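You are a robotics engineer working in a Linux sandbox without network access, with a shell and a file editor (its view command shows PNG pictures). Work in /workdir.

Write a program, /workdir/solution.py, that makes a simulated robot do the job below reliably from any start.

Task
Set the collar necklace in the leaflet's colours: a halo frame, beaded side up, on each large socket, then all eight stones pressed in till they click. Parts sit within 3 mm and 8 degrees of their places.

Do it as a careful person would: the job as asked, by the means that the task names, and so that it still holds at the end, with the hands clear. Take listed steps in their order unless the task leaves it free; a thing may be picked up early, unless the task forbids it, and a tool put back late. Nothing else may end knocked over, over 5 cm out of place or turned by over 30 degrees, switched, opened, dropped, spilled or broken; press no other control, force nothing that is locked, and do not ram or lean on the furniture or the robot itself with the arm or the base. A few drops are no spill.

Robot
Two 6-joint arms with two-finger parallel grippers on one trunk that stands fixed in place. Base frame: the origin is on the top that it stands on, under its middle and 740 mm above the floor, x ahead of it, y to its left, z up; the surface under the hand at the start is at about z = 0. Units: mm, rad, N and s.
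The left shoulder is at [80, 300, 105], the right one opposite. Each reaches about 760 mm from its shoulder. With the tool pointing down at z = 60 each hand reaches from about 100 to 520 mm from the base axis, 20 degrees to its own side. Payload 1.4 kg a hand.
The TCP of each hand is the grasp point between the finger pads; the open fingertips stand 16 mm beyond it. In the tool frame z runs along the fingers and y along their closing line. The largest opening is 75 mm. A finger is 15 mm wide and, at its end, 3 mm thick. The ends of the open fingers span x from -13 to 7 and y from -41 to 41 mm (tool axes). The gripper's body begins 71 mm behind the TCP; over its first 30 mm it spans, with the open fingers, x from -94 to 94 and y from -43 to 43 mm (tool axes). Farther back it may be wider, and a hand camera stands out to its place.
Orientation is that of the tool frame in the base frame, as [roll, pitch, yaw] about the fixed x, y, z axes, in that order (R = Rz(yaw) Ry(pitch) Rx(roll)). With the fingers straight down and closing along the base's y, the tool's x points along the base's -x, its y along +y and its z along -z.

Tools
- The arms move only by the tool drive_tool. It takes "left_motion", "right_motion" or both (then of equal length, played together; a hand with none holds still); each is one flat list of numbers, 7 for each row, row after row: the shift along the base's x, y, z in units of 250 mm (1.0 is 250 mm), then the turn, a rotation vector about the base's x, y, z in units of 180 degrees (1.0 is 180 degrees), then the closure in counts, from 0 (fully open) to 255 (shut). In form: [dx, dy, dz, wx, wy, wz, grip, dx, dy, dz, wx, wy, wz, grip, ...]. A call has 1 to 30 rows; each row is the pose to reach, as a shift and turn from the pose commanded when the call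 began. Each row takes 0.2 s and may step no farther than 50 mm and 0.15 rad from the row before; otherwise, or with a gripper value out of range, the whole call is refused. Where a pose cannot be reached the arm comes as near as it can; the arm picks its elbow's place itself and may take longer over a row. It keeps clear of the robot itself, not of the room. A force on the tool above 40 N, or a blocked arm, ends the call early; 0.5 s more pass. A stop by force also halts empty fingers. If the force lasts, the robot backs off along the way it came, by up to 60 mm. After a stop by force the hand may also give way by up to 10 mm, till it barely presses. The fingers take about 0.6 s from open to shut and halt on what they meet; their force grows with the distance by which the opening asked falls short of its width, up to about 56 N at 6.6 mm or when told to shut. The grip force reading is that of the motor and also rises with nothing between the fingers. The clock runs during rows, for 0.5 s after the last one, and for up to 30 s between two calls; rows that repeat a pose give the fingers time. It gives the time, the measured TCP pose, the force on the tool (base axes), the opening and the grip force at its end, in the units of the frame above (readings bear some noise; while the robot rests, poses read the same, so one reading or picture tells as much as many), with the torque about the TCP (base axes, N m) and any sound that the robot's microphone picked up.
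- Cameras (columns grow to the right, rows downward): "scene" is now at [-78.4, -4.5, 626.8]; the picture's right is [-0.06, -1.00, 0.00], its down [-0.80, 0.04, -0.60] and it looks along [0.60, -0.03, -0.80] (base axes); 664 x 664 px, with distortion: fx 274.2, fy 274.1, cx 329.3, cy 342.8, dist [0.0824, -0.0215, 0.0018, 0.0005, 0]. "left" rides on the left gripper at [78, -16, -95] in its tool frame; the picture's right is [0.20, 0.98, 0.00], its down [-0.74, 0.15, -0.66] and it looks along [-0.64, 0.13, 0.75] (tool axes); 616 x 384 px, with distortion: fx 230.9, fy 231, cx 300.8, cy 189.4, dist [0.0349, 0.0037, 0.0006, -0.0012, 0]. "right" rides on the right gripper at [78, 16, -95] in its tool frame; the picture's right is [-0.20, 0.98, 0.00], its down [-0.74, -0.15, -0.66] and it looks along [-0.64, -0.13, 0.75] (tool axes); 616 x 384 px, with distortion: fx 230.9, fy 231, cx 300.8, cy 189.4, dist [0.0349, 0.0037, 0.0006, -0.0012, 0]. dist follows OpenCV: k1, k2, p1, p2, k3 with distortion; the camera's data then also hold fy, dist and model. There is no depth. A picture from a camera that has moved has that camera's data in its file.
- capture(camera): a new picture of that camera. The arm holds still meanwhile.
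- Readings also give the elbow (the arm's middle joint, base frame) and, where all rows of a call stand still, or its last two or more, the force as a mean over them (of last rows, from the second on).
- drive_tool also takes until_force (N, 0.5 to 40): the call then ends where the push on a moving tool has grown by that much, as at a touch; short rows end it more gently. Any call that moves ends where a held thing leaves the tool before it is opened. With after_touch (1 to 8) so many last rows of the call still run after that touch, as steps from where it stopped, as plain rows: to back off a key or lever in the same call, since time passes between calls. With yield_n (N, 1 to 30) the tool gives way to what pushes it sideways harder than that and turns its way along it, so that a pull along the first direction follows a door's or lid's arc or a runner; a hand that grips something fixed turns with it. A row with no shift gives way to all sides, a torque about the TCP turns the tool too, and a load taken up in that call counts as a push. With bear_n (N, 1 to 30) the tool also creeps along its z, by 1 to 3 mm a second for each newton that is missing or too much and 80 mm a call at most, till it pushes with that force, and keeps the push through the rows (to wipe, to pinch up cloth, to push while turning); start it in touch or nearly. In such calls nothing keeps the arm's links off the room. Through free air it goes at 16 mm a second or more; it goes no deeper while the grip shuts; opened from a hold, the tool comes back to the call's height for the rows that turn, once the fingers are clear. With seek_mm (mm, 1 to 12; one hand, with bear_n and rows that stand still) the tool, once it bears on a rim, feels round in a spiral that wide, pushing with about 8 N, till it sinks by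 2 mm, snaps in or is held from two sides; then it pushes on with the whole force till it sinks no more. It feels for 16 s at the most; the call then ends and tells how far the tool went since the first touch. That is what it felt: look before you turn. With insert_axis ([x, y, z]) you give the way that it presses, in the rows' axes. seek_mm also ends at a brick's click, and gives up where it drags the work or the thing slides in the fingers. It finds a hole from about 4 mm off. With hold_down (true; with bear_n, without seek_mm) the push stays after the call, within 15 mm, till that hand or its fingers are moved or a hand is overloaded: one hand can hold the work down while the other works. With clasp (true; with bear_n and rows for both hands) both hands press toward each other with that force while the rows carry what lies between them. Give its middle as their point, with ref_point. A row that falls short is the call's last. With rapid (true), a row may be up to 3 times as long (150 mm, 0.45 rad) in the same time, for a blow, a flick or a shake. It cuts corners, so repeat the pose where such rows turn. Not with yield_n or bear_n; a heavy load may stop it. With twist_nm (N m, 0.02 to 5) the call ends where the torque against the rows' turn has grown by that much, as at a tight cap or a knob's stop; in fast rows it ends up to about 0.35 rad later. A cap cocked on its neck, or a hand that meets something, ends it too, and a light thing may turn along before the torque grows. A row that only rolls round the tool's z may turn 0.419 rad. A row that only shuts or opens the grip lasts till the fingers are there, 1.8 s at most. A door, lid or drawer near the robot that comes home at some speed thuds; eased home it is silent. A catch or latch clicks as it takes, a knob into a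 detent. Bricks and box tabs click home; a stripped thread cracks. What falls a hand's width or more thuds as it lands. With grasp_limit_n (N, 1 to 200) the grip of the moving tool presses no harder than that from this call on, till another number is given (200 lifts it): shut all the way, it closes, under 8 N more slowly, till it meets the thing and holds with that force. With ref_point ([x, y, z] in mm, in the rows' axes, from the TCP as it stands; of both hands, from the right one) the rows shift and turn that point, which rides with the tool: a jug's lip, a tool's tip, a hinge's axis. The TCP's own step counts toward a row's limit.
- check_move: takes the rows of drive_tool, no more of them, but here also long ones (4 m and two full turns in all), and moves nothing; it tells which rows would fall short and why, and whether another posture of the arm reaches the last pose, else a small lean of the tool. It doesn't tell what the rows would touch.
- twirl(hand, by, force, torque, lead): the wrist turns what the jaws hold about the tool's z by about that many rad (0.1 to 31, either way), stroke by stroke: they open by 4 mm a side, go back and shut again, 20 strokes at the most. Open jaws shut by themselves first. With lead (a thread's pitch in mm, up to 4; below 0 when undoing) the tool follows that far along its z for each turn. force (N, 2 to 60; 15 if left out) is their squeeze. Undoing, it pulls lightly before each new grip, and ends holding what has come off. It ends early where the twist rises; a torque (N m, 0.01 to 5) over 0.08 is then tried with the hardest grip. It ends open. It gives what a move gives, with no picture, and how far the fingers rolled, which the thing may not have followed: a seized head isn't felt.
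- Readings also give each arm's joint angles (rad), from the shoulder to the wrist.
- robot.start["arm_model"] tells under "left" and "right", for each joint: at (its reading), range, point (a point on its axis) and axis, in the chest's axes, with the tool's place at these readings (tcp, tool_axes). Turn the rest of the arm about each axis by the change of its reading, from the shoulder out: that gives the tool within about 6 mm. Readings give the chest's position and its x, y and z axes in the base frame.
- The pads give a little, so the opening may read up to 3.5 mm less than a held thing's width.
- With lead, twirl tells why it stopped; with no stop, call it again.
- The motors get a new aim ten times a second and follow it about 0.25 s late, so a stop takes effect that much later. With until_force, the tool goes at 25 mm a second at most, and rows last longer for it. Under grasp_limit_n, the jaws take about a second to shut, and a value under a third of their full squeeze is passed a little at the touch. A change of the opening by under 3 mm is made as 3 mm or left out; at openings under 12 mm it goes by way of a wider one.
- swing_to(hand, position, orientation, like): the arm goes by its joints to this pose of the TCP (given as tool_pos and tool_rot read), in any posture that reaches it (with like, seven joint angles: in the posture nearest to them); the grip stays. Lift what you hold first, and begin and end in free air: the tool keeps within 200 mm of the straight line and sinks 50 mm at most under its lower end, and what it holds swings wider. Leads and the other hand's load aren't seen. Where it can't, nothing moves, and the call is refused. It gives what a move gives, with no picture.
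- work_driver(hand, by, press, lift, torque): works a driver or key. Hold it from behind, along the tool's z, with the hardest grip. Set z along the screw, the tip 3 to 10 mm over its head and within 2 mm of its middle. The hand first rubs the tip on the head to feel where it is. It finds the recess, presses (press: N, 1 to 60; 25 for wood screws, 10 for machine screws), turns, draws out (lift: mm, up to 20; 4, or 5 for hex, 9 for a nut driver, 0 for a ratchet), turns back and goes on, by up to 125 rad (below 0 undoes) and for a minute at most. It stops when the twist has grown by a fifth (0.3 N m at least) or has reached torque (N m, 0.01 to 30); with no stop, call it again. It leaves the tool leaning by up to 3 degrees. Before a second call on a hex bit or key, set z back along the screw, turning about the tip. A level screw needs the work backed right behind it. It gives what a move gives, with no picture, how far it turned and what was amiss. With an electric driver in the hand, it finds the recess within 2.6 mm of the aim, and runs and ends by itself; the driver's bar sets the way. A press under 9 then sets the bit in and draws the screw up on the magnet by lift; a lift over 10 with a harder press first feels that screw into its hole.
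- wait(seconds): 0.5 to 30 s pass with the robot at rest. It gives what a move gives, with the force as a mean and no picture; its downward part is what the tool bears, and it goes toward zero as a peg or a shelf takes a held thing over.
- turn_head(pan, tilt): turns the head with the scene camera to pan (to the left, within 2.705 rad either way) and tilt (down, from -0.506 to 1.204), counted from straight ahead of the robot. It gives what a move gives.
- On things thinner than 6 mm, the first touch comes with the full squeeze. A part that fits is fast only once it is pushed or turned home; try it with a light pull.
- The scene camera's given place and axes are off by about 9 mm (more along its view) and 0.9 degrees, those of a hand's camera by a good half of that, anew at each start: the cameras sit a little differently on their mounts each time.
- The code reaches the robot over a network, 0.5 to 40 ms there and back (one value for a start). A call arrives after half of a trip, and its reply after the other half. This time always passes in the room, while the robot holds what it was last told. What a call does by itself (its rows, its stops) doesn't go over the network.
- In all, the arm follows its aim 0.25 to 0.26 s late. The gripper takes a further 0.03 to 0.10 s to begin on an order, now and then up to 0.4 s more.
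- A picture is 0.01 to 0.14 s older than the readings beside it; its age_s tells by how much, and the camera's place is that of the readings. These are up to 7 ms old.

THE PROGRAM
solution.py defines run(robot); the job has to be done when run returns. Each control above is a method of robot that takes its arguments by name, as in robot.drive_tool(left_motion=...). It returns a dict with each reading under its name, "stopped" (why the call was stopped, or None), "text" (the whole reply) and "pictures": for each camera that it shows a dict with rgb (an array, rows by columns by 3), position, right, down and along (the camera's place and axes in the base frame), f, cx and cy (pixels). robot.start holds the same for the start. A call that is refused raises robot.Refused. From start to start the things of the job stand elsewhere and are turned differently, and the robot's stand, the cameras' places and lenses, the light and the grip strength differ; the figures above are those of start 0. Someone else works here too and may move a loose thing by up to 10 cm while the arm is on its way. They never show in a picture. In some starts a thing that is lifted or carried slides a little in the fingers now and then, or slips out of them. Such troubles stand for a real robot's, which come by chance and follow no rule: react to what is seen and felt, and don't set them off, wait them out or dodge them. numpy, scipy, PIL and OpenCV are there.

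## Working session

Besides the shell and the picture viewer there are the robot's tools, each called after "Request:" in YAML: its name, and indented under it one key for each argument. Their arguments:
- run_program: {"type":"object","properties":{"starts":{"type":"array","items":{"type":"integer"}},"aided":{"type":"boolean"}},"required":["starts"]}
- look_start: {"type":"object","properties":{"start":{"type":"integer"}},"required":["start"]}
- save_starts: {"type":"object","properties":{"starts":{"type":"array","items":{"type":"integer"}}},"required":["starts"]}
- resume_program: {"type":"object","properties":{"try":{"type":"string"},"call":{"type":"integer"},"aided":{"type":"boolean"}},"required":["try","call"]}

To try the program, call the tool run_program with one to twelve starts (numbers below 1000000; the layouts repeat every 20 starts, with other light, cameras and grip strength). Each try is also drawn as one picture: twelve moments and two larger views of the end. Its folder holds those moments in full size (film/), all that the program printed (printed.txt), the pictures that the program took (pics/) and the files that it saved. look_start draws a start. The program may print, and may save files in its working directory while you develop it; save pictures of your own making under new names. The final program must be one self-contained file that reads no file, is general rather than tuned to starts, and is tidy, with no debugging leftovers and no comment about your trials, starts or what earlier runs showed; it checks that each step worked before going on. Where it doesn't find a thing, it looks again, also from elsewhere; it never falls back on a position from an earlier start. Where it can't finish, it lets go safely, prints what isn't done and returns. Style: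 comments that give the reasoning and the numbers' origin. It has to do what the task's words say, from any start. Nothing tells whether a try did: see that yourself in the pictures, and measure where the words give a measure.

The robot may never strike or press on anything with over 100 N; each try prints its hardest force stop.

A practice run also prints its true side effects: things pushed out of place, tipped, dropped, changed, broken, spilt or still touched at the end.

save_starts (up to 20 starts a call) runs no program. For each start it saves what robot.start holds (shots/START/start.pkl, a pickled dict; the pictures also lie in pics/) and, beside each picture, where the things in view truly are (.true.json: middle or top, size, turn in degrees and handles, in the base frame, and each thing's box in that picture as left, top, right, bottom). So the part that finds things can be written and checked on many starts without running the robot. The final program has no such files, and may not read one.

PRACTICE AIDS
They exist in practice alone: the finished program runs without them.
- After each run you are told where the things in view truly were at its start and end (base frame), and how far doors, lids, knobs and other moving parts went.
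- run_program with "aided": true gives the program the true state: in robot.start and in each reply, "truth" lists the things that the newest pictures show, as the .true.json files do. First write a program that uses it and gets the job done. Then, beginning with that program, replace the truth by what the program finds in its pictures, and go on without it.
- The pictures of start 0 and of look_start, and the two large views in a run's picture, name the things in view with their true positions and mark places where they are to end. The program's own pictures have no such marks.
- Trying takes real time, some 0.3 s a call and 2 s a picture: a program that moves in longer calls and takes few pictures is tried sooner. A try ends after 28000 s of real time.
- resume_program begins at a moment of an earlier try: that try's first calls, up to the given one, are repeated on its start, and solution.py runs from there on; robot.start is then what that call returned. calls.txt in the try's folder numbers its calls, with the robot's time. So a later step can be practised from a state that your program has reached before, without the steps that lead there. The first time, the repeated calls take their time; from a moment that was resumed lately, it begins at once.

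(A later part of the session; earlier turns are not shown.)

Request:
run_program:
  starts: [217,218,208,209,219,203]
  aided: true

```text
start 217: the program ran to its end; ended at 1762 s after 2912 calls; force stops 0; side effects: none; picture: runs/022_start217/film.png
truly, at the start (base frame, mm): gold halo frame middle [287.0, 33.0, 17.0], turned -90.0 degrees; black halo frame middle [287.0, 89.0, 17.0], turned -90.0 degrees; gold halo frame middle [287.0, -293.0, 17.0], turned -90.0 degrees; black halo frame middle [287.0, -237.0, 17.0], turned -90.0 degrees; gold halo frame middle [231.0, 89.0, 17.0], turned -90.0 degrees; teal snap stone middle [337.0, -302.0, 15.0], turned 149.0 degrees; pink snap stone middle [269.0, -22.0, 15.0], turned 65.0 degrees; purple snap stone middle [410.0, -64.0, 19.0], turned 59.0 degrees; pink snap stone middle [131.0, -101.0, 15.0], turned -96.0 degrees; teal snap stone middle [197.0, -130.0, 17.0], turned 40.0 degrees; white mini snap middle [217.0, -83.0, 15.0], turned 120.0 degrees; red mini snap middle [114.0, -207.0, 5.0], turned 65.0 degrees; white mini snap middle [291.0, -149.0, 14.0], turned 31.0 degrees; necklace leaflet middle [537.0, -102.0, 133.0], turned -90.0 degrees; necklace project board middle [267.0, -102.0, 9.0], turned -90.0 degrees; collar necklace middle [263.0, -102.0, 11.0], turned -90.0 degrees
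truly, at the end (base frame, mm): gold halo frame middle [215.0, -103.0, 12.0], turned -91.0 degrees; black halo frame middle [224.0, -67.0, 12.0], turned -91.0 degrees; gold halo frame middle [247.0, -172.0, 12.0], turned -139.0 degrees; black halo frame middle [222.0, -141.0, 12.0], turned -47.0 degrees; gold halo frame middle [250.0, -37.0, 12.0], turned -91.0 degrees; teal snap stone middle [247.0, -172.0, 17.0], turned 154.0 degrees; pink snap stone middle [223.0, -142.0, 17.0], turned 112.0 degrees; purple snap stone middle [214.0, -104.0, 17.0], turned -51.0 degrees; pink snap stone middle [224.0, -67.0, 17.0], turned -142.0 degrees; teal snap stone middle [250.0, -38.0, 17.0], turned -42.0 degrees; white mini snap middle [187.0, -65.0, 16.0], turned 107.0 degrees; red mini snap middle [114.0, -207.0, 5.0], turned 65.0 degrees; white mini snap middle [185.0, -142.0, 16.0], turned 22.0 degrees; collar necklace middle [263.0, -105.0, 11.0], turned -91.0 degrees; necklace project board middle [267.0, -102.0, 9.0], turned -90.0 degrees; necklace leaflet middle [537.0, -102.0, 133.0], turned -90.0 degrees
Setback: the pink large stone doesn't find socket 2.
Setback: the pink large stone isn't where it was.
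Setback: the right hand was stopped: stopped in row 11 (right hand): the arm was blocked (arm near the robot's body); the commanded pose is now the measured one.
Setback: the right hand was stopped: stopped in row 11 (right hand): the arm was blocked (arm near the robot's body); the commanded pose is now the measured one.
Setback: the right hand was stopped: stopped in row 12 (right hand): the arm was blocked (arm near the robot's body); the commanded pose is now the measured one.
Setback: the right hand was stopped: stopped in row 12 (right hand): the arm was blocked (arm near the robot's body); the commanded pose is now the measured one.
Setback: the right hand was stopped: stopped in row 11 (right hand): the arm was blocked (arm near the robot's body); the commanded pose is now the measured one.
Setback: the right hand was stopped: stopped in row 12 (right hand): the arm was blocked (arm near the robot's body); the commanded pose is now the measured one.
Setback: the right hand was stopped: stopped in row 11 (right hand): the arm was blocked (arm near the robot's body); the commanded pose is now the measured one.
Setback: the right hand was stopped: stopped in row 11 (right hand): the arm was blocked (arm near the robot's body); the commanded pose is now the measured one.
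Setback: the right hand was stopped: stopped in row 12 (right hand): the arm was blocked (arm near the robot's body); the commanded pose is now the measured one.
Setback: the right hand was stopped: stopped in row 11 (right hand): the arm was blocked (arm near the robot's body); the commanded pose is now the measured one.
Setback: the right hand was stopped: stopped in row 11 (right hand): the arm was blocked (arm near the robot's body); the commanded pose is now the measured one.
Setback: the right hand was stopped: stopped in row 12 (right hand): the arm was blocked (arm near the robot's body); the commanded pose is now the measured one.
Not done: the stone in socket 7.
calls 2912 real s 1454 cpu 413

start 218: the program ran to its end; ended at 1345 s after 1068 calls; force stops 0; side effects: none; picture: runs/022_start218/film.png
truly, at the start (base frame, mm): gold halo frame middle [387.0, 83.0, 17.0], turned -90.0 degrees; black halo frame middle [387.0, 139.0, 17.0], turned -90.0 degrees; gold halo frame middle [387.0, -243.0, 17.0], turned -90.0 degrees; black halo frame middle [387.0, -187.0, 17.0], turned -90.0 degrees; gold halo frame middle [331.0, 139.0, 17.0], turned -90.0 degrees; teal snap stone middle [428.0, -98.0, 16.0], turned -177.0 degrees; pink snap stone middle [473.0, -125.0, 15.0], turned -71.0 degrees; purple snap stone middle [392.0, -1.0, 15.0], turned 125.0 degrees; pink snap stone middle [216.0, 157.0, 9.0], turned 88.0 degrees; teal snap stone middle [307.0, -18.0, 17.0], turned 168.0 degrees; white mini snap middle [318.0, 230.0, 6.0], turned -168.0 degrees; red mini snap middle [162.0, -237.0, 6.0], turned 30.0 degrees; white mini snap middle [451.0, -4.0, 14.0], turned -29.0 degrees; necklace project board middle [367.0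, -52.0, 9.0], turned -90.0 degrees; collar necklace middle [363.0, -52.0, 11.0], turned -90.0 degrees; necklace leaflet middle [637.0, -52.0, 133.0], turned -90.0 degrees
truly, at the end (base frame, mm): gold halo frame middle [313.0, -51.0, 12.0], turned -91.0 degrees; black halo frame middle [321.0, -14.0, 12.0], turned -94.0 degrees; gold halo frame middle [348.0, -117.0, 12.0], turned -68.0 degrees; black halo frame middle [322.0, -88.0, 12.0], turned -101.0 degrees; gold halo frame middle [346.0, 16.0, 12.0], turned -93.0 degrees; teal snap stone middle [346.0, 17.0, 17.0], turned 57.0 degrees; pink snap stone middle [322.0, -89.0, 17.0], turned -139.0 degrees; purple snap stone middle [313.0, -51.0, 17.0], turned -160.0 degrees; pink snap stone middle [321.0, -13.0, 17.0], turned 64.0 degrees; teal snap stone middle [348.0, -118.0, 17.0], turned 155.0 degrees; white mini snap middle [283.0, -13.0, 16.0], turned 177.0 degrees; red mini snap middle [278.0, -52.0, 16.0], turned 40.0 degrees; white mini snap middle [285.0, -90.0, 16.0], turned -138.0 degrees; collar necklace middle [361.0, -50.0, 11.0], turned -89.0 degrees; necklace project board middle [367.0, -52.0, 9.0], turned -90.0 degrees
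Setback: the right hand stays 6.8 mm off its aim.
All five frames are laid and all eight stones have clicked.
calls 1068 real s 938 cpu 161

start 208: the program ran to its end; ended at 1078 s after 841 calls; force stops 0; side effects: none; picture: runs/022_start208/film.png
truly, at the start (base frame, mm): gold halo frame middle [387.0, 83.0, 17.0], turned -90.0 degrees; black halo frame middle [387.0, 139.0, 17.0], turned -90.0 degrees; gold halo frame middle [387.0, -243.0, 17.0], turned -90.0 degrees; black halo frame middle [387.0, -187.0, 17.0], turned -90.0 degrees; gold halo frame middle [331.0, 139.0, 17.0], turned -90.0 degrees; teal snap stone middle [484.0, -79.0, 15.0], turned 160.0 degrees; pink snap stone middle [507.0, -15.0, 19.0], turned -84.0 degrees; purple snap stone middle [466.0, -194.0, 15.0], turned 176.0 degrees; pink snap stone middle [299.0, -338.0, 7.0], turned 133.0 degrees; teal snap stone middle [290.0, 225.0, 7.0], turned -177.0 degrees; white mini snap middle [175.0, -225.0, 6.0], turned 37.0 degrees; red mini snap middle [263.0, -77.0, 14.0], turned 79.0 degrees; white mini snap middle [460.0, 114.0, 14.0], turned -161.0 degrees; necklace project board middle [367.0, -52.0, 9.0], turned -90.0 degrees; collar necklace middle [363.0, -52.0, 11.0], turned -90.0 degrees; necklace leaflet middle [654.0, -53.0, 133.0], turned -90.0 degrees
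truly, at the end (base frame, mm): gold halo frame middle [314.0, -49.0, 12.0], turned 1.0 degrees; black halo frame middle [323.0, -11.0, 12.0], turned -20.0 degrees; gold halo frame middle [350.0, -116.0, 12.0], turned -135.0 degrees; black halo frame middle [324.0, -87.0, 12.0], turned -88.0 degrees; gold halo frame middle [348.0, 19.0, 12.0], turned -90.0 degrees; teal snap stone middle [350.0, -116.0, 17.0], turned 61.0 degrees; pink snap stone middle [323.0, -11.0, 17.0], turned 110.0 degrees; purple snap stone middle [315.0, -49.0, 17.0], turned 101.0 degrees; pink snap stone middle [324.0, -87.0, 17.0], turned 144.0 degrees; teal snap stone middle [348.0, 18.0, 17.0], turned 169.0 degrees; white mini snap middle [287.0, -88.0, 16.0], turned 68.0 degrees; red mini snap middle [280.0, -50.0, 16.0], turned 79.0 degrees; white mini snap middle [285.0, -11.0, 16.0], turned -118.0 degrees; collar necklace middle [363.0, -48.0, 11.0], turned -89.0 degrees; necklace project board middle [367.0, -52.0, 9.0], turned -90.0 degrees
All five frames are laid and all eight stones have clicked.
calls 841 real s 791 cpu 137

start 209: the program ran to its end; ended at 925 s after 750 calls; force stops 0; side effects: none; picture: runs/022_start209/film.png
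truly, at the start (base frame, mm): gold halo frame middle [387.0, -17.0, 17.0], turned -90.0 degrees; black halo frame middle [387.0, 39.0, 17.0], turned -90.0 degrees; gold halo frame middle [387.0, -343.0, 17.0], turned -90.0 degrees; black halo frame middle [387.0, -287.0, 17.0], turned -90.0 degrees; gold halo frame middle [331.0, 39.0, 17.0], turned -90.0 degrees; teal snap stone middle [472.0, -185.0, 15.0], turned 169.0 degrees; pink snap stone middle [375.0, -186.0, 15.0], turned 63.0 degrees; purple snap stone middle [450.0, -327.0, 15.0], turned -153.0 degrees; pink snap stone middle [240.0, -157.0, 15.0], turned -1.0 degrees; teal snap stone middle [248.0, -59.0, 15.0], turned -152.0 degrees; white mini snap middle [245.0, -20.0, 14.0], turned -88.0 degrees; red mini snap middle [199.0, -285.0, 6.0], turned 140.0 degrees; white mini snap middle [361.0, -124.0, 14.0], turned 92.0 degrees; necklace project board middle [367.0, -152.0, 9.0], turned -90.0 degrees; collar necklace middle [363.0, -152.0, 11.0], turned -90.0 degrees; necklace leaflet middle [637.0, -152.0, 133.0], turned -90.0 degrees
truly, at the end (base frame, mm): gold halo frame middle [316.0, -151.0, 12.0], turned -2.0 degrees; black halo frame middle [324.0, -114.0, 12.0], turned 6.0 degrees; gold halo frame middle [349.0, -218.0, 12.0], turned -161.0 degrees; black halo frame middle [324.0, -189.0, 12.0], turned -91.0 degrees; gold halo frame middle [349.0, -84.0, 12.0], turned -46.0 degrees; teal snap stone middle [349.0, -218.0, 17.0], turned 90.0 degrees; pink snap stone middle [324.0, -189.0, 17.0], turned 73.0 degrees; purple snap stone middle [315.0, -151.0, 17.0], turned 162.0 degrees; pink snap stone middle [324.0, -113.0, 17.0], turned -5.0 degrees; teal snap stone middle [349.0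, -84.0, 17.0], turned -137.0 degrees; white mini snap middle [287.0, -113.0, 16.0], turned -64.0 degrees; red mini snap middle [280.0, -151.0, 16.0], turned -167.0 degrees; white mini snap middle [286.0, -190.0, 16.0], turned 91.0 degrees; collar necklace middle [364.0, -151.0, 11.0], turned -90.0 degrees; necklace project board middle [367.0, -152.0, 9.0], turned -90.0 degrees; necklace leaflet middle [637.0, -152.0, 133.0], turned -90.0 degrees
All five frames are laid and all eight stones have clicked.
calls 750 real s 681 cpu 113

start 219: the program ran to its end; ended at 1311 s after 1122 calls; force stops 0; side effects: none; picture: runs/022_start219/film.png
truly, at the start (base frame, mm): gold halo frame middle [387.0, 83.0, 17.0], turned -90.0 degrees; black halo frame middle [387.0, 139.0, 17.0], turned -90.0 degrees; gold halo frame middle [387.0, -243.0, 17.0], turned -90.0 degrees; black halo frame middle [387.0, -187.0, 17.0], turned -90.0 degrees; gold halo frame middle [331.0, 139.0, 17.0], turned -90.0 degrees; teal snap stone middle [476.0, -256.0, 15.0], turned -116.0 degrees; pink snap stone middle [501.0, -108.0, 17.0], turned 45.0 degrees; purple snap stone middle [368.0, -90.0, 15.0], turned 83.0 degrees; pink snap stone middle [310.0, -86.0, 17.0], turned 39.0 degrees; teal snap stone middle [238.0, 235.0, 7.0], turned 149.0 degrees; white mini snap middle [68.0, 100.0, 6.0], turned 152.0 degrees; red mini snap middle [208.0, -201.0, 6.0], turned 95.0 degrees; white mini snap middle [450.0, -15.0, 16.0], turned -173.0 degrees; necklace project board middle [367.0, -52.0, 9.0], turned -90.0 degrees; collar necklace middle [363.0, -52.0, 11.0], turned -90.0 degrees; necklace leaflet middle [637.0, -52.0, 133.0], turned -90.0 degrees
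truly, at the end (base frame, mm): gold halo frame middle [317.0, -51.0, 12.0], turned -80.0 degrees; black halo frame middle [325.0, -14.0, 12.0], turned -21.0 degrees; gold halo frame middle [350.0, -118.0, 12.0], turned -44.0 degrees; black halo frame middle [326.0, -89.0, 12.0], turned -90.0 degrees; gold halo frame middle [350.0, 16.0, 12.0], turned -89.0 degrees; teal snap stone middle [351.0, -118.0, 17.0], turned -171.0 degrees; pink snap stone middle [325.0, -14.0, 17.0], turned 131.0 degrees; purple snap stone middle [316.0, -51.0, 17.0], turned 93.0 degrees; pink snap stone middle [325.0, -89.0, 17.0], turned 144.0 degrees; teal snap stone middle [350.0, 16.0, 17.0], turned 135.0 degrees; white mini snap middle [306.0, -144.0, 13.0], turned -127.0 degrees; red mini snap middle [281.0, -51.0, 16.0], turned 96.0 degrees; white mini snap middle [451.0, -14.0, 16.0], turned -172.0 degrees; collar necklace middle [365.0, -51.0, 11.0], turned -90.0 degrees; necklace project board middle [367.0, -52.0, 9.0], turned -90.0 degrees
Setback: the right hand meets something 2.3 mm over its aim.
Setback: the right hand can't reach where it should go.
Setback: the right hand can't reach where it should go.
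Setback: the right hand can't reach where it should go.
Setback: the right hand can't reach where it should go.
Setback: the right hand can't reach where it should go.
Setback: the right hand can't reach where it should go.
Setback: the right hand can't reach where it should go.
Setback: the right hand can't reach where it should go.
Setback: the right hand can't reach where it should go.
Setback: the right hand can't reach where it should go.
Not done: the stone in socket 6, the stone in socket 8.
calls 1122 real s 898 cpu 176

start 203: the program ran to its end; ended at 1126 s after 1161 calls; force stops 0; side effects: none; picture: runs/022_start203/film.png
truly, at the start (base frame, mm): gold halo frame middle [287.0, 33.0, 17.0], turned -90.0 degrees; black halo frame middle [287.0, 89.0, 17.0], turned -90.0 degrees; gold halo frame middle [287.0, -293.0, 17.0], turned -90.0 degrees; black halo frame middle [287.0, -237.0, 17.0], turned -90.0 degrees; gold halo frame middle [231.0, 89.0, 17.0], turned -90.0 degrees; teal snap stone middle [400.0, -59.0, 15.0], turned -174.0 degrees; pink snap stone middle [401.0, -200.0, 15.0], turned 58.0 degrees; purple snap stone middle [265.0, -57.0, 15.0], turned 34.0 degrees; pink snap stone middle [155.0, -215.0, 15.0], turned -61.0 degrees; teal snap stone middle [222.0, 129.0, 15.0], turned -106.0 degrees; white mini snap middle [156.0, -136.0, 14.0], turned 113.0 degrees; red mini snap middle [205.0, -317.0, 14.0], turned 45.0 degrees; necklace leaflet middle [537.0, -102.0, 133.0], turned -90.0 degrees; necklace project board middle [267.0, -102.0, 9.0], turned -90.0 degrees; collar necklace middle [263.0, -102.0, 11.0], turned -90.0 degrees
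truly, at the end (base frame, mm): gold halo frame middle [214.0, -101.0, 12.0], turned -93.0 degrees; black halo frame middle [222.0, -62.0, 12.0], turned -94.0 degrees; gold halo frame middle [248.0, -166.0, 12.0], turned -119.0 degrees; black halo frame middle [223.0, -137.0, 12.0], turned -62.0 degrees; gold halo frame middle [246.0, -32.0, 12.0], turned -90.0 degrees; teal snap stone middle [248.0, -167.0, 17.0], turned 70.0 degrees; pink snap stone middle [222.0, -62.0, 17.0], turned 10.0 degrees; purple snap stone middle [213.0, -100.0, 17.0], turned 25.0 degrees; pink snap stone middle [223.0, -138.0, 17.0], turned -24.0 degrees; teal snap stone middle [246.0, -32.0, 17.0], turned -110.0 degrees; white mini snap middle [185.0, -139.0, 16.0], turned 122.0 degrees; red mini snap middle [178.0, -101.0, 16.0], turned 25.0 degrees; white mini snap middle [184.0, -62.0, 16.0], turned 29.0 degrees; collar necklace middle [262.0, -99.0, 11.0], turned -89.0 degrees; necklace project board middle [267.0, -102.0, 9.0], turned -90.0 degrees; necklace leaflet middle [537.0, -102.0, 133.0], turned -90.0 degrees
All five frames are laid and all eight stones have clicked.
calls 1161 real s 845 cpu 130
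```

```bash
cd /workdir && ls && ls src dev runs | head -120 && wc -l src/*.py
```

```text
data
dev
pics
runs
shots
solution.py
src
start0
dev:
bm.py
brief.py
build.py
calls.py
data.py
ed.py
err1.py
err2.py
exp1.py
exp2.py
exp3.py
exp4.py
exp5.py
exp6.py
exp7.py
exp8.py
exp_head.py
fing.py
fing2.py
fing3.py
fing4.py
fing5.py
fol.py
kin0.py
kp.py
lf.py
lib0.py
mkdata.py
mock.py
model1.py
model2.py
mont.py
moved.py
old.py
pic.py
sol.py
steerlog.py
sv.py
tail.py
tiltg.py
tr.py
vc.py
why.py
world.py

runs:
002_start1
003_start0
004_start13
004_start5
004_start8
005_start27
005_start47
005_start7
006_start7
007_start7
008_start7
009_start110
009_start115
009_start116
009_start117
009_start118
009_start119
010_start124
010_start130
010_start135
010_start136
010_start137
010_start139
011_start130
011_start135
011_start136
011_start137
011_start139
012_start13
012_start7
013_start5
013_start7
014_start7
015_start7
016_start10
016_start16
016_start18
016_start4
017_start7
018_start7
019_start212
019_start215
019_start216
019_start217
019_start218
020_start217
021_start217
022_start203
022_start208
022_start209
022_start217
022_start218
022_start219

src:
10_base.py
20_model.py
30_arm.py
40_locate.py
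45_parts.py
47_leaflet.py
50_ground.py
60_bench.py
70_stock.py
80_hands.py
90_job.py
   181 src/10_base.py
   151 src/20_model.py
   324 src/30_arm.py
   138 src/40_locate.py
   417 src/45_parts.py
    49 src/47_leaflet.py
    79 src/50_ground.py
   207 src/60_bench.py
   140 src/70_stock.py
   379 src/80_hands.py
   209 src/90_job.py
  2274 total
```

```bash
cd /workdir && cat src/10_base.py src/30_arm.py
```

```text
import re
from collections import Counter
from copy import copy
from dataclasses import dataclass, replace
from functools import lru_cache
from itertools import product

import cv2
import numpy as np
from scipy.ndimage import gaussian_filter1d
from scipy.optimize import linear_sum_assignment
from scipy.spatial.transform import Rotation

DEG = np.pi / 180
UP = np.array([0.0, 0.0, 1.0])
LEVEL = np.eye(3)[:2]
BALL = np.array([np.divide(v, np.linalg.norm(v)) for v in product((-1, 0, 1), repeat=3) if any(v)])


class Trouble(Exception):
    """A step didn't work; the message says what was seen or felt."""


# ---------------------------------------------------------------- geometry

def unit(v):
    v = np.asarray(v, float)
    return v / np.maximum(np.linalg.norm(v, axis=-1, keepdims=True), 1e-12)


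def norm(v):
    return np.linalg.norm(v, axis=-1)


def rot(w):
    return cv2.Rodrigues(np.array(w, float))[0]


def pose(R=np.eye(3), p=(0, 0, 0)):
    T = np.eye(4)
    T[:3, :3], T[:3, 3] = R, p
    return T


def flat_pose(x, y, yaw):
    return pose(rot(yaw * UP), (x, y, 0))


def apply(T, points):
    return np.asarray(points, float) @ T[:3, :3].T + T[:3, 3]


def nudge(T, twist):
    """T shifted by twist[:3] and turned about its own origin by twist[3:]."""
    return pose(rot(twist[3:6]) @ T[:3, :3], T[:3, 3] + twist[:3])


def gap(goal, T):
    """The twist that nudges T to goal."""
    turn = Rotation.from_matrix(goal[:3, :3] @ T[:3, :3].T).as_rotvec()
    return np.r_[goal[:3, 3] - T[:3, 3], turn]


def down(yaw, lean=0.0):
    """Tool axes with the fingers down and the camera looking towards yaw.

    A positive lean tips the hand's body that way too, about the closing line.
    """
    return rot(yaw * UP) @ rot([0, lean, 0]) @ np.diag([-1.0, 1.0, -1.0])


def heading(angle):
    return np.stack([np.cos(angle), np.sin(angle), np.zeros_like(angle)], -1)


def tilt_of(axis):
    return np.arccos(np.clip(axis[2], -1, 1))


# ------------------------------------------------------------------ cameras

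class View:
    """A picture with its lens and its camera's pose T."""

    def __init__(self, picture):
        self.rgb = np.asarray(picture["rgb"], np.float32)
        self.focal = np.array([picture["f"], picture.get("fy", picture["f"])])
        self.centre = np.array([picture["cx"], picture["cy"]])
        self.dist = np.array(picture.get("dist", np.zeros(5)), float)
        u, _, vt = np.linalg.svd(np.c_[picture["right"], picture["down"], picture["along"]])
        self.T = pose(u @ vt, picture["position"])
        self.clear = np.ones(self.rgb.shape[:2], np.uint8)   # 0 where the hand hides the scene
        self.hidden = []                                     # balls round parts that hide edges
        self.placed = False                                  # whether landmarks have borne T out

    @property
    def eye(self):
        return self.T[:3, 3]

    def project(self, points):
        """Pixels of points; those behind the camera or far outside its field land at -1000."""
        c = (np.asarray(points, float) - self.eye) @ self.T[:3, :3]
        x, y = np.moveaxis(c[..., :2] / np.maximum(c[..., 2:], 1e-3), -1, 0)
        r = np.minimum(x * x + y * y, 4.0)
        k1, k2, p1, p2, k3 = self.dist
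        g = 1 + r * (k1 + r * (k2 + r * k3))
        uv = np.stack([x * g + 2 * p1 * x * y + p2 * (r + 2 * x * x),
                       y * g + p1 * (r + 2 * y * y) + 2 * p2 * x * y], -1)
        return np.where((c[..., 2:] > 1) & (r[..., None] < 4), uv * self.focal + self.centre, -1e3)

    def rays(self, uv):
        K = np.array([[self.focal[0], 0, self.centre[0]], [0, self.focal[1], self.centre[1]], [0, 0, 1]])
        n = cv2.undistortPoints(np.array(uv, float).reshape(-1, 1, 2), K, self.dist).reshape(-1, 2)
        return unit(np.c_[n, np.ones(len(n))] @ self.T[:3, :3].T)

    def sample(self, uv, image=None, how=cv2.INTER_LINEAR):
        uv = np.atleast_2d(uv).astype(np.float32)
        grid = uv if uv.ndim == 3 else uv[:, None]
        out = cv2.remap(self.rgb if image is None else image, grid[..., 0], grid[..., 1], how)
        return out if uv.ndim == 3 else out[:, 0]

    def sees(self, points):
        return self.sample(self.project(points), self.clear, cv2.INTER_NEAREST) > 0

    def blank(self, corners):
        """Mark the hull of the corners as not clear."""
        # Straight lines bend in the lens, so the corners are joined by points in between.
        share = np.linspace(0, 1, 9)[:, None, None, None]
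        uv = self.project(corners[None] * share + corners[:, None] * (1 - share)).reshape(-1, 2)
        uv = np.round(uv[uv[:, 0] > -999]).astype(np.int32)
        if len(uv):
            cv2.fillConvexPoly(self.clear, cv2.convexHull(uv), 0)

    def plan(self, xs, ys, z):
        """The plane at height z as seen from above, and where it is in view."""
        uv = self.project(np.stack(np.broadcast_arrays(xs[:, None], ys[None], z), -1))
        return self.sample(uv), self.sample(uv, self.clear, cv2.INTER_NEAREST) > 0

    def edges(self, points, tangents, channel, reach):
        """Look for an edge across each model point, up to reach pixels off.

        The edge is one where the colour channel (weights of R, G, B) falls from the tangent's
        left to its right. Gives the offsets (pixels), how a shift of the point would change
        them (pixels per mm), and the edge's step (0 where there is none).
        """
        uv = self.project(points)
        along = unit(self.project(points + 0.05 * tangents) - uv)
        out = np.c_[-along[:, 1], along[:, 0]]
        steps = np.arange(-reach - 2, reach + 2.01, 0.25)
        lines = uv[:, None] + steps[:, None] * out[:, None]
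        colours = self.sample(lines, how=cv2.INTER_CUBIC)
        level = (colours * np.asarray(channel, np.float32).reshape(-1, 1, 3)).sum(2)
        fall = -4 * gaussian_filter1d(level, 2, axis=1, order=1)
        i, j = np.arange(len(uv)), fall[:, 8:-8].argmax(1) + 8
        a, b, c = fall[i, j - 1], fall[i, j], fall[i, j + 1]
        offset = steps[j] + 0.125 * (a - c) / np.minimum(a - 2 * b + c, -1e-6)
        found = (j > 8) & (j < len(steps) - 9) & (b > 2.5 + 0.04 * colours[i, j].max(1))
        for side in (-8, 8):
            found &= self.sample(lines[i, j + side], self.clear, cv2.INTER_NEAREST) > 0
        slope = np.stack([((self.project(points + 0.05 * e) - uv) * out).sum(1) for e in np.eye(3)], 1)
        return offset * found, np.where(found[:, None], slope / 0.05, 0), b * found


def twist_rows(points, slope, origin):
    """How the edge offsets change with a twist of the model about origin."""
    return np.c_[slope, np.cross(points - origin, slope)]


def robust_step(rows, offsets, information, pull, reach):
    """One step of a fit to edges, under a Gaussian prior whose mean lies at pull.

    Edges are taken as good to half a pixel; false ones are weighed down ever more strictly.
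    Gives the step, its information matrix and the offsets that remain.
    """
    step = np.zeros(len(pull))
    for scale in reach * np.array([1.0, 0.6, 0.4, 0.3, 0.25, 0.25]):
        weight = 1 / (1 + ((offsets - rows @ step) / scale) ** 2) ** 2 / max(0.5, scale / 2) ** 2
        total = information + rows.T @ (rows * weight[:, None])
        step = np.linalg.solve(total, information @ pull + rows.T @ (weight * offsets))
    return step, total, offsets - rows @ step


# ---------------------------------------------------------------- the arms

JOINTS = [0, 1, 3, 4, 5, 6]          # the third of the seven readings is no joint
# Half widths of the joints' friction: a joint stays put till its order is that far ahead.
FRICTION = np.array([0.22, 0.85, 0.25, 0.2, 0.4, 0.3]) * DEG
STIFFNESS = np.array([80, 80, 80, 40, 10, 10]) * 1000.0    # N mm per rad, from pushes on the table
PLAY = 0.17 * DEG                    # half the play between a motor and its link

# What the readings don't tell about an arm, learnt from every picture of the board.
OFFSET, BASE, SLACK, SAG, WRIST, STRAY = (slice(0, 6), slice(6, 9), slice(9, 15), slice(15, 18),
                                          slice(18, 24), slice(24, 30))
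DOUBT = np.r_[np.array([3, 2, 2, 2, 2, 2]) * DEG, 12, 12, 1.5, [0.08 * DEG] * 6, [0.3 * DEG] * 3,
              [0.7] * 3, [0.3 * DEG] * 3, [0.06 * DEG] * 6]


class Arm:
    """One arm. Its poses are those of the true tool in the board's frame."""

    def __init__(self, robot, side, board):
        self.robot, self.side = robot, side
        start = robot.start
        model = start["arm_model"][side]
        chest = pose(np.transpose(start["chest axes"]), start["chest position"])
        self.zero = np.array(model["at"])[JOINTS]
        self.limits = np.array(model["range"])[JOINTS]
        self.axes = unit(np.array(model["axis"])[JOINTS] @ chest[:3, :3].T)
        self.pivots = apply(chest, np.array(model["point"])[JOINTS])
        self.home = chest @ pose(Rotation.from_matrix(np.transpose(model["tool_axes"])).as_matrix(), model["tcp"])
        self.forget(board)
        self.slack = np.zeros(6)
        self.q, self.grip, self.clicks = self.zero, 0, 0
        self.read(start)
        self.order = self.q.copy()       # the motors' aim, counted from the middle of their friction

        view = View(start["pictures"][side])
        self.mount = np.linalg.inv(self.chain(self.q)[0]) @ view.T
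        self.body = np.r_[BODY, self.mount[:3, 3] + CAMERA_R * BALL]
        self.mount = fit_mount(view, self.opening, self.mount)

    # -- where it is

    def forget(self, board):
        """Begin to learn afresh, with the board at that pose in the base frame."""
        self.to_board = np.linalg.inv(board)
        self.foot = apply(self.to_board, self.pivots[0]) * [1, 1, 0]
        self.state, self.spread = np.zeros(len(DOUBT)), np.diag(DOUBT ** 2)
        self.state[SLACK.start] = -PLAY

    def chain(self, q):
        """The tool's pose in the base frame by the arm model, its Jacobian and the joints' places."""
        T, axes, pivots = np.eye(4), [], []
        for axis, pivot, angle in zip(self.axes, self.pivots, q - self.zero):
            axes.append(T[:3, :3] @ axis)
            pivots.append(apply(T, pivot))
            turn = rot(axis * angle)
            T = T @ pose(turn, pivot - turn @ pivot)
        T, axes, pivots = T @ self.home, np.array(axes), np.array(pivots)
        return T, np.r_[np.cross(axes, T[:3, 3] - pivots).T, axes.T], pivots

    def true(self, q, slack=None):
        """The tool's true pose at readings q, and its derivatives by the state and by q."""
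        x, slack = self.state, self.slack if slack is None else slack
        T, _, pivots = self.chain(q)
        # The hand's weight bends the three pitch joints by its lever about each.
        hand = (T[:3, 3] + pivots[5]) / 2
        lever = np.cross(hand - pivots[1:4], -UP) @ rot((q[0] - self.zero[0]) * UP) @ self.axes[1] / 300
        T, J, _ = self.chain(q + x[OFFSET] + x[STRAY] + x[SLACK] * slack + np.r_[0, x[SAG] * lever, 0, 0])
        T = self.to_board @ T @ nudge(np.eye(4), x[WRIST])
        T[:3, 3] += x[BASE]
        J = np.kron(np.eye(2), self.to_board[:3, :3]) @ J
        H = np.c_[J, np.eye(6)[:, :3], J * slack, J[:, 1:4] * lever, np.kron(np.eye(2), T[:3, :3]), J]
        return T, H, J

    @property
    def tool(self):
        return self.true(self.q)[0]

    @property
    def straining(self):
        """Whether the arm pushes on something: by more than friction explains in its force, or in its lag."""
        return (self.reply[self.side + "_contact_force"][2] > 13
                or (np.abs(self.order - self.q) - FRICTION).max() > 0.8 * DEG)

    @property
    def empty(self):
        """Whether shut fingers hold nothing; the smallest part keeps them 7 mm apart."""
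        return self.opening < 4.5

    def listen(self, reply):
        self.clicks += any(word in str(reply.get("heard")) for word in ("snap", "click"))
        return reply

    def read(self, reply):
        """Take in a reply's readings. The pose is read more finely than the joints, so use both."""
        self.reply = self.listen(reply)
        self.opening = reply[self.side + "_grip_width"]
        q = np.array(reply[self.side + "_joint angles"])[JOINTS]
        T, J, _ = self.chain(q)
        told = pose(Rotation.from_euler("xyz", reply[self.side + "_tool_rot"]).as_matrix(),
                    reply[self.side + "_tool_pos"])
        weight = 1 / np.array([0.2, 0.2, 0.2, 0.001, 0.001, 0.001])
        A = J * weight[:, None]
        q = q + np.linalg.solve(A.T @ A + np.eye(6) / 0.001 ** 2, A.T @ (gap(told, T) * weight))
        moved, self.q = q - self.q, q
        self.slack = np.clip(self.slack + moved / PLAY, -1, 1)
        # The stray part of a joint's error is drawn anew as the joint moves.
        keep = np.ones(len(DOUBT))
        keep[STRAY] = 0.9 * np.exp(-np.abs(moved) / (2 * DEG))
        self.state *= keep
        self.spread = self.spread * np.outer(keep, keep) + np.diag((1 - keep ** 2) * DOUBT ** 2)

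    def doubt(self):
        """Covariance of the tool's pose."""
        H = self.true(self.q)[1]
        return H @ self.spread @ H.T

    @property
    def untaught(self):
        return np.trace(self.doubt()[:3, :3]) > 6 ** 2

    def learn(self, seen, covariance):
        """Kalman update by a picture: the tool's pose and covariance after the fit to its edges."""
        before = self.state.copy()
        for _ in range(3):
            T, H, _ = self.true(self.q)
            prior = H @ self.spread @ H.T
            gain = self.spread @ H.T @ np.linalg.inv(prior)
            self.state = before + gain @ (gap(seen, T) + H @ (self.state - before))
        self.spread = self.spread - gain @ (prior - covariance) @ gain.T
        self.spread = (self.spread + self.spread.T) / 2

    def solve(self, goal, seed=None):
        """Joint readings that put the tool at goal, or None where they lie out of range."""
        if seed is None:
            # Start from the elbow-up posture, turned towards the goal and rolled to its yaw.
            aim = np.linalg.inv(self.to_board) @ goal
            to_wrist = apply(aim, (-44, 0, -165)) - self.pivots[0]
            bearing = np.arctan2(to_wrist[1], to_wrist[0])
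            yaw = np.arctan2(-aim[0, 1], aim[1, 1])
            seed = np.r_[bearing, 0.55, 1.2, 1.4, np.pi / 2, (bearing - yaw + np.pi) % (2 * np.pi) - np.pi]
        q = np.array(seed, float)
        for _ in range(25):
            T, _, J = self.true(q, np.clip(self.slack + (q - self.q) / PLAY, -1, 1))
            step = np.linalg.lstsq(J, gap(goal, T), rcond=None)[0]
            q += step * min(1, 0.5 / max(np.abs(step).max(), 1e-9))
            if np.abs(step).max() < 3e-4:
                return q if self.room(q) > 0 else None
        return None

    def room(self, q):
        """The least way from q to a joint's limit, less what friction takes."""
        return (np.minimum(q - self.limits[:, 0], self.limits[:, 1] - q) - FRICTION - 0.7 * DEG).min()

    def hide(self, view, links=5, radius=68):
        """Blank the first so many links in a view. They are up to 100 mm thick, and their place is less sure."""
        T, _, pivots = self.chain(self.q + self.state[OFFSET])
        joints = np.r_[[self.foot], apply(self.to_board, np.r_[pivots[1:5], [T[:3, 3]]])]
        for ends in list(zip(joints, joints[1:]))[:links]:
            view.blank(np.concatenate([end + radius * BALL for end in ends]))

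    def capture(self):
        view = View(self.listen(self.robot.capture(camera=self.side))["pictures"][self.side])
        view.T = self.mount
        hide_hand(view, self.opening)
        view.T = self.tool @ self.mount
        return view

    # -- moving

    def rows(self, orders):
        """Joint orders as the robot takes them."""
        origin, rows = self.chain(self.order)[0], []
        for order in orders:
            twist = gap(self.chain(order)[0], origin)
            rows += [*map(float, twist[:3] / 250), *map(float, twist[3:] / np.pi), self.grip]
        return {self.side + "_motion": rows}

    def held_back(self, path):
        """Ask the robot at which rows of a joint path, counted from 1, it would keep the arm off itself."""
        text = self.robot.check_move(**self.rows(path)).get(f"{self.side} hand would fall short", "")
        return [int(row) for row in re.findall(r"\d+", text.split("(")[0])]

    def send(self, orders, opening=None, **options):
        """Send rows given as joint orders; gives the reply."""
        if opening is not None:
            self.grip = int(round(np.clip(255 * (1 - opening / 75), 0, 255)))
        steps = [self.order]
        for order in orders:
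            # A row may span 50 mm and 0.15 rad; a longer one is cut up.
            stride = gap(self.chain(order)[0], self.chain(steps[-1])[0])
            count = int(max(norm(stride[:3]) / 42, norm(stride[3:]) / 0.13)) + 1
            steps += list(np.linspace(steps[-1], order, count + 1)[1:])
        for first in range(1, len(steps), 30):
            batch = steps[first:first + 30]
            self.read(self.robot.drive_tool(**self.rows(batch), **options))
            self.order = batch[-1]
            if self.reply["stopped"]:
                break
        return self.reply

    def follow(self, path, opening=None):
        """Take the joints along path, each order ahead of its joint by the friction."""
        path, first = np.array(path), self.q
        steps = np.diff(np.r_[[first], path], axis=0)
        moving = np.abs(path - first).max(0) > 0.03 * DEG
        way = np.sign(steps) * moving
        for i in range(1, len(way)):
            way[i] = np.where(np.abs(steps[i]) > 1e-5, way[i], way[i - 1])
        orders = list(path + way * FRICTION)
        reply = self.send(orders + orders[-1:], opening)
        event('follow',side=self.side,first=first,goal=path[-1],q=self.q,way=way[-1],last=self.slack,free=True,n=len(path))  #dbg
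        self.settle(first, way[-1], reply["stopped"] is None)
        return reply

    def settle(self, first, way, whole):
        """After a move through free air, tell from the readings where the orders stand.

        A joint that moved trails its order by about the friction, so no error can pile up, whatever
        a stop has done to the order. Joints land some 0.2 degrees at random, so a short move's
        lesson is taken only in part.
        """
        moved = np.abs(self.q - first)
        lead = np.clip(self.order - self.q, -FRICTION, FRICTION)
        lead = np.where((moved > 0.12 * DEG) & (way != 0), way * FRICTION, lead) * whole
        trust = np.where(moved > 2 * DEG, 0.75, 0.45) if whole else 1.0
        self.order += trust * (self.q + lead - self.order)

    def line(self, first, last, pace):
        """Joint path that takes the fingertips straight from first to last, softly at both ends."""
        here, goal = self.true(first)[0], self.true(last)[0]
        start, end = apply(here, TIP), apply(goal, TIP)
        length = max(norm(end - start) / pace, norm(gap(goal, here)[3:]) / 0.08, np.abs(last - first).max() / 0.09)
        count = int(np.ceil(length)) + (length > 1)
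        path = []
        for share in np.arange(1, count) / count:
            share = 0.6 * share + 0.4 * share * share * (3 - 2 * share)
            # The joints' even way gives the turn, so the wrist never rolls through its limit.
            even = first + share * (last - first)
            T, tip = self.true(even)[0], start + share * (end - start)
            q = self.solve(placed(T[:3, :3], tip), even)
            if q is None:
                # Round the arm's own foot: keep to the joints' way, but at the line's height.
                q = self.solve(placed(T[:3, :3], np.r_[apply(T, TIP)[:2], tip[2]]), even)
            path.append(even if q is None else q)
        return path + [last]

    def route(self, goals, pace):
        """Joint path through the poses in straight lines, at pace mm a row; None if out of reach."""
        path = [self.q]
        for goal in goals:
            near = norm(gap(goal, self.true(path[-1])[0])[3:]) < 0.3
            end = self.solve(goal, path[-1] if near else None)
            if end is None:
                return None
            path += self.line(path[-1], end, pace)
        return path[1:]

    def play(self, path, opening=None):
        if path is None:
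            raise Trouble(f"the {self.side} hand can't reach where it should go")
        stopped = self.follow(path, opening)["stopped"]
        if stopped:
            raise Trouble(f"the {self.side} hand was stopped: {stopped}")

    def move(self, goal, opening=None, pace=12.0):
        self.play(self.route([goal], pace), opening)

    def levers(self, point):
        """How a point of the tool moves with each joint (mm per rad, a column for each)."""
        T, _, J = self.true(self.q)
        return J[:3] + np.cross(J[3:].T, apply(T, point) - T[:3, 3]).T

    def trim(self, point, miss):
        """Shift a point of the tool by a few mm at most.

        Every joint that moves sticks and slips by some 0.3 degrees, so only base, shoulder and
        wrist pitch are used, and only those that have something to do. The steps add up on the
        orders till a stuck joint breaks loose. Near the arm's foot shoulder and wrist move the
        point much the same way; there the elbow stands in for the shoulder.
        """
        levers, step = self.levers(point), np.zeros(6)
        joints = [0, 1, 3] if abs(np.linalg.det(unit(levers.T[[0, 1, 3]]))) > 0.45 else [0, 2, 3]
        step[joints] = np.linalg.solve(levers[:, joints], miss)
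        step *= 0.8 * (np.abs(step) * norm(levers.T) > [0.25, 0.4, 0.25, 0.25, 0, 0])
        way = np.sign(step)
        order = self.order + step + way * np.maximum(0.5 * FRICTION - (self.order - self.q) * way, 0)
        self.send([np.clip(order, self.q - FRICTION - 1.5 * DEG, self.q + FRICTION + 1.5 * DEG)] * 2)

    def lower(self, point, depth):
        """Let the tool sink by the shoulder alone. What stops it is pushed by some 0.7 N for each mm left."""
        order, end = self.order.copy(), self.q[1] + FRICTION[1] - depth / self.levers(point)[2, 1]
        orders = [np.r_[order[0], shoulder, order[2:]] for shoulder in np.linspace(order[1], end, 5)[1:]]
        self.send(orders + orders[-1:])

    def press(self, point, forces):
        """Push straight down at a point of the tool, harder by steps, till something clicks; then ease off."""
        rest, give, clicks = self.q, -self.levers(point)[2] / STIFFNESS, self.clicks
        for force in forces:
            order = rest + force * give + [0, FRICTION[1], 0, 0, 0, 0]
            stopped = self.send([(self.order + order) / 2, order, order])["stopped"]
            note('press',force,self.reply.get('heard'),apply(self.tool,point),self.reply[self.side+'_contact_force'],stopped)  #dbg
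            if stopped or self.clicks > clicks:
                break
        self.relax()

    def relax(self):
        """Stop pushing on whatever the tool has met."""
        self.send([(self.order + self.q) / 2, self.q, self.q])

    def set_fingers(self, opening):
        self.send([self.order] * 4, opening, grasp_limit_n=200)

    def release(self, opening):
        """Ease the squeeze before the fingers open, or the pads may flick the part away."""
        self.send([self.order] * 4, grasp_limit_n=3)
        note('eased',self.opening,self.reply[self.side+'_gripper_force'])  #dbg
        self.send([self.order] * 5, opening)

    def close(self):
        """Shut the fingers slowly till they touch, so as not to knock the part askew, and then hard."""
        self.send([self.order] * 8, 0, grasp_limit_n=6)
        note('soft',self.opening)  #dbg
        self.send([self.order] * 4, 0, grasp_limit_n=200)
```

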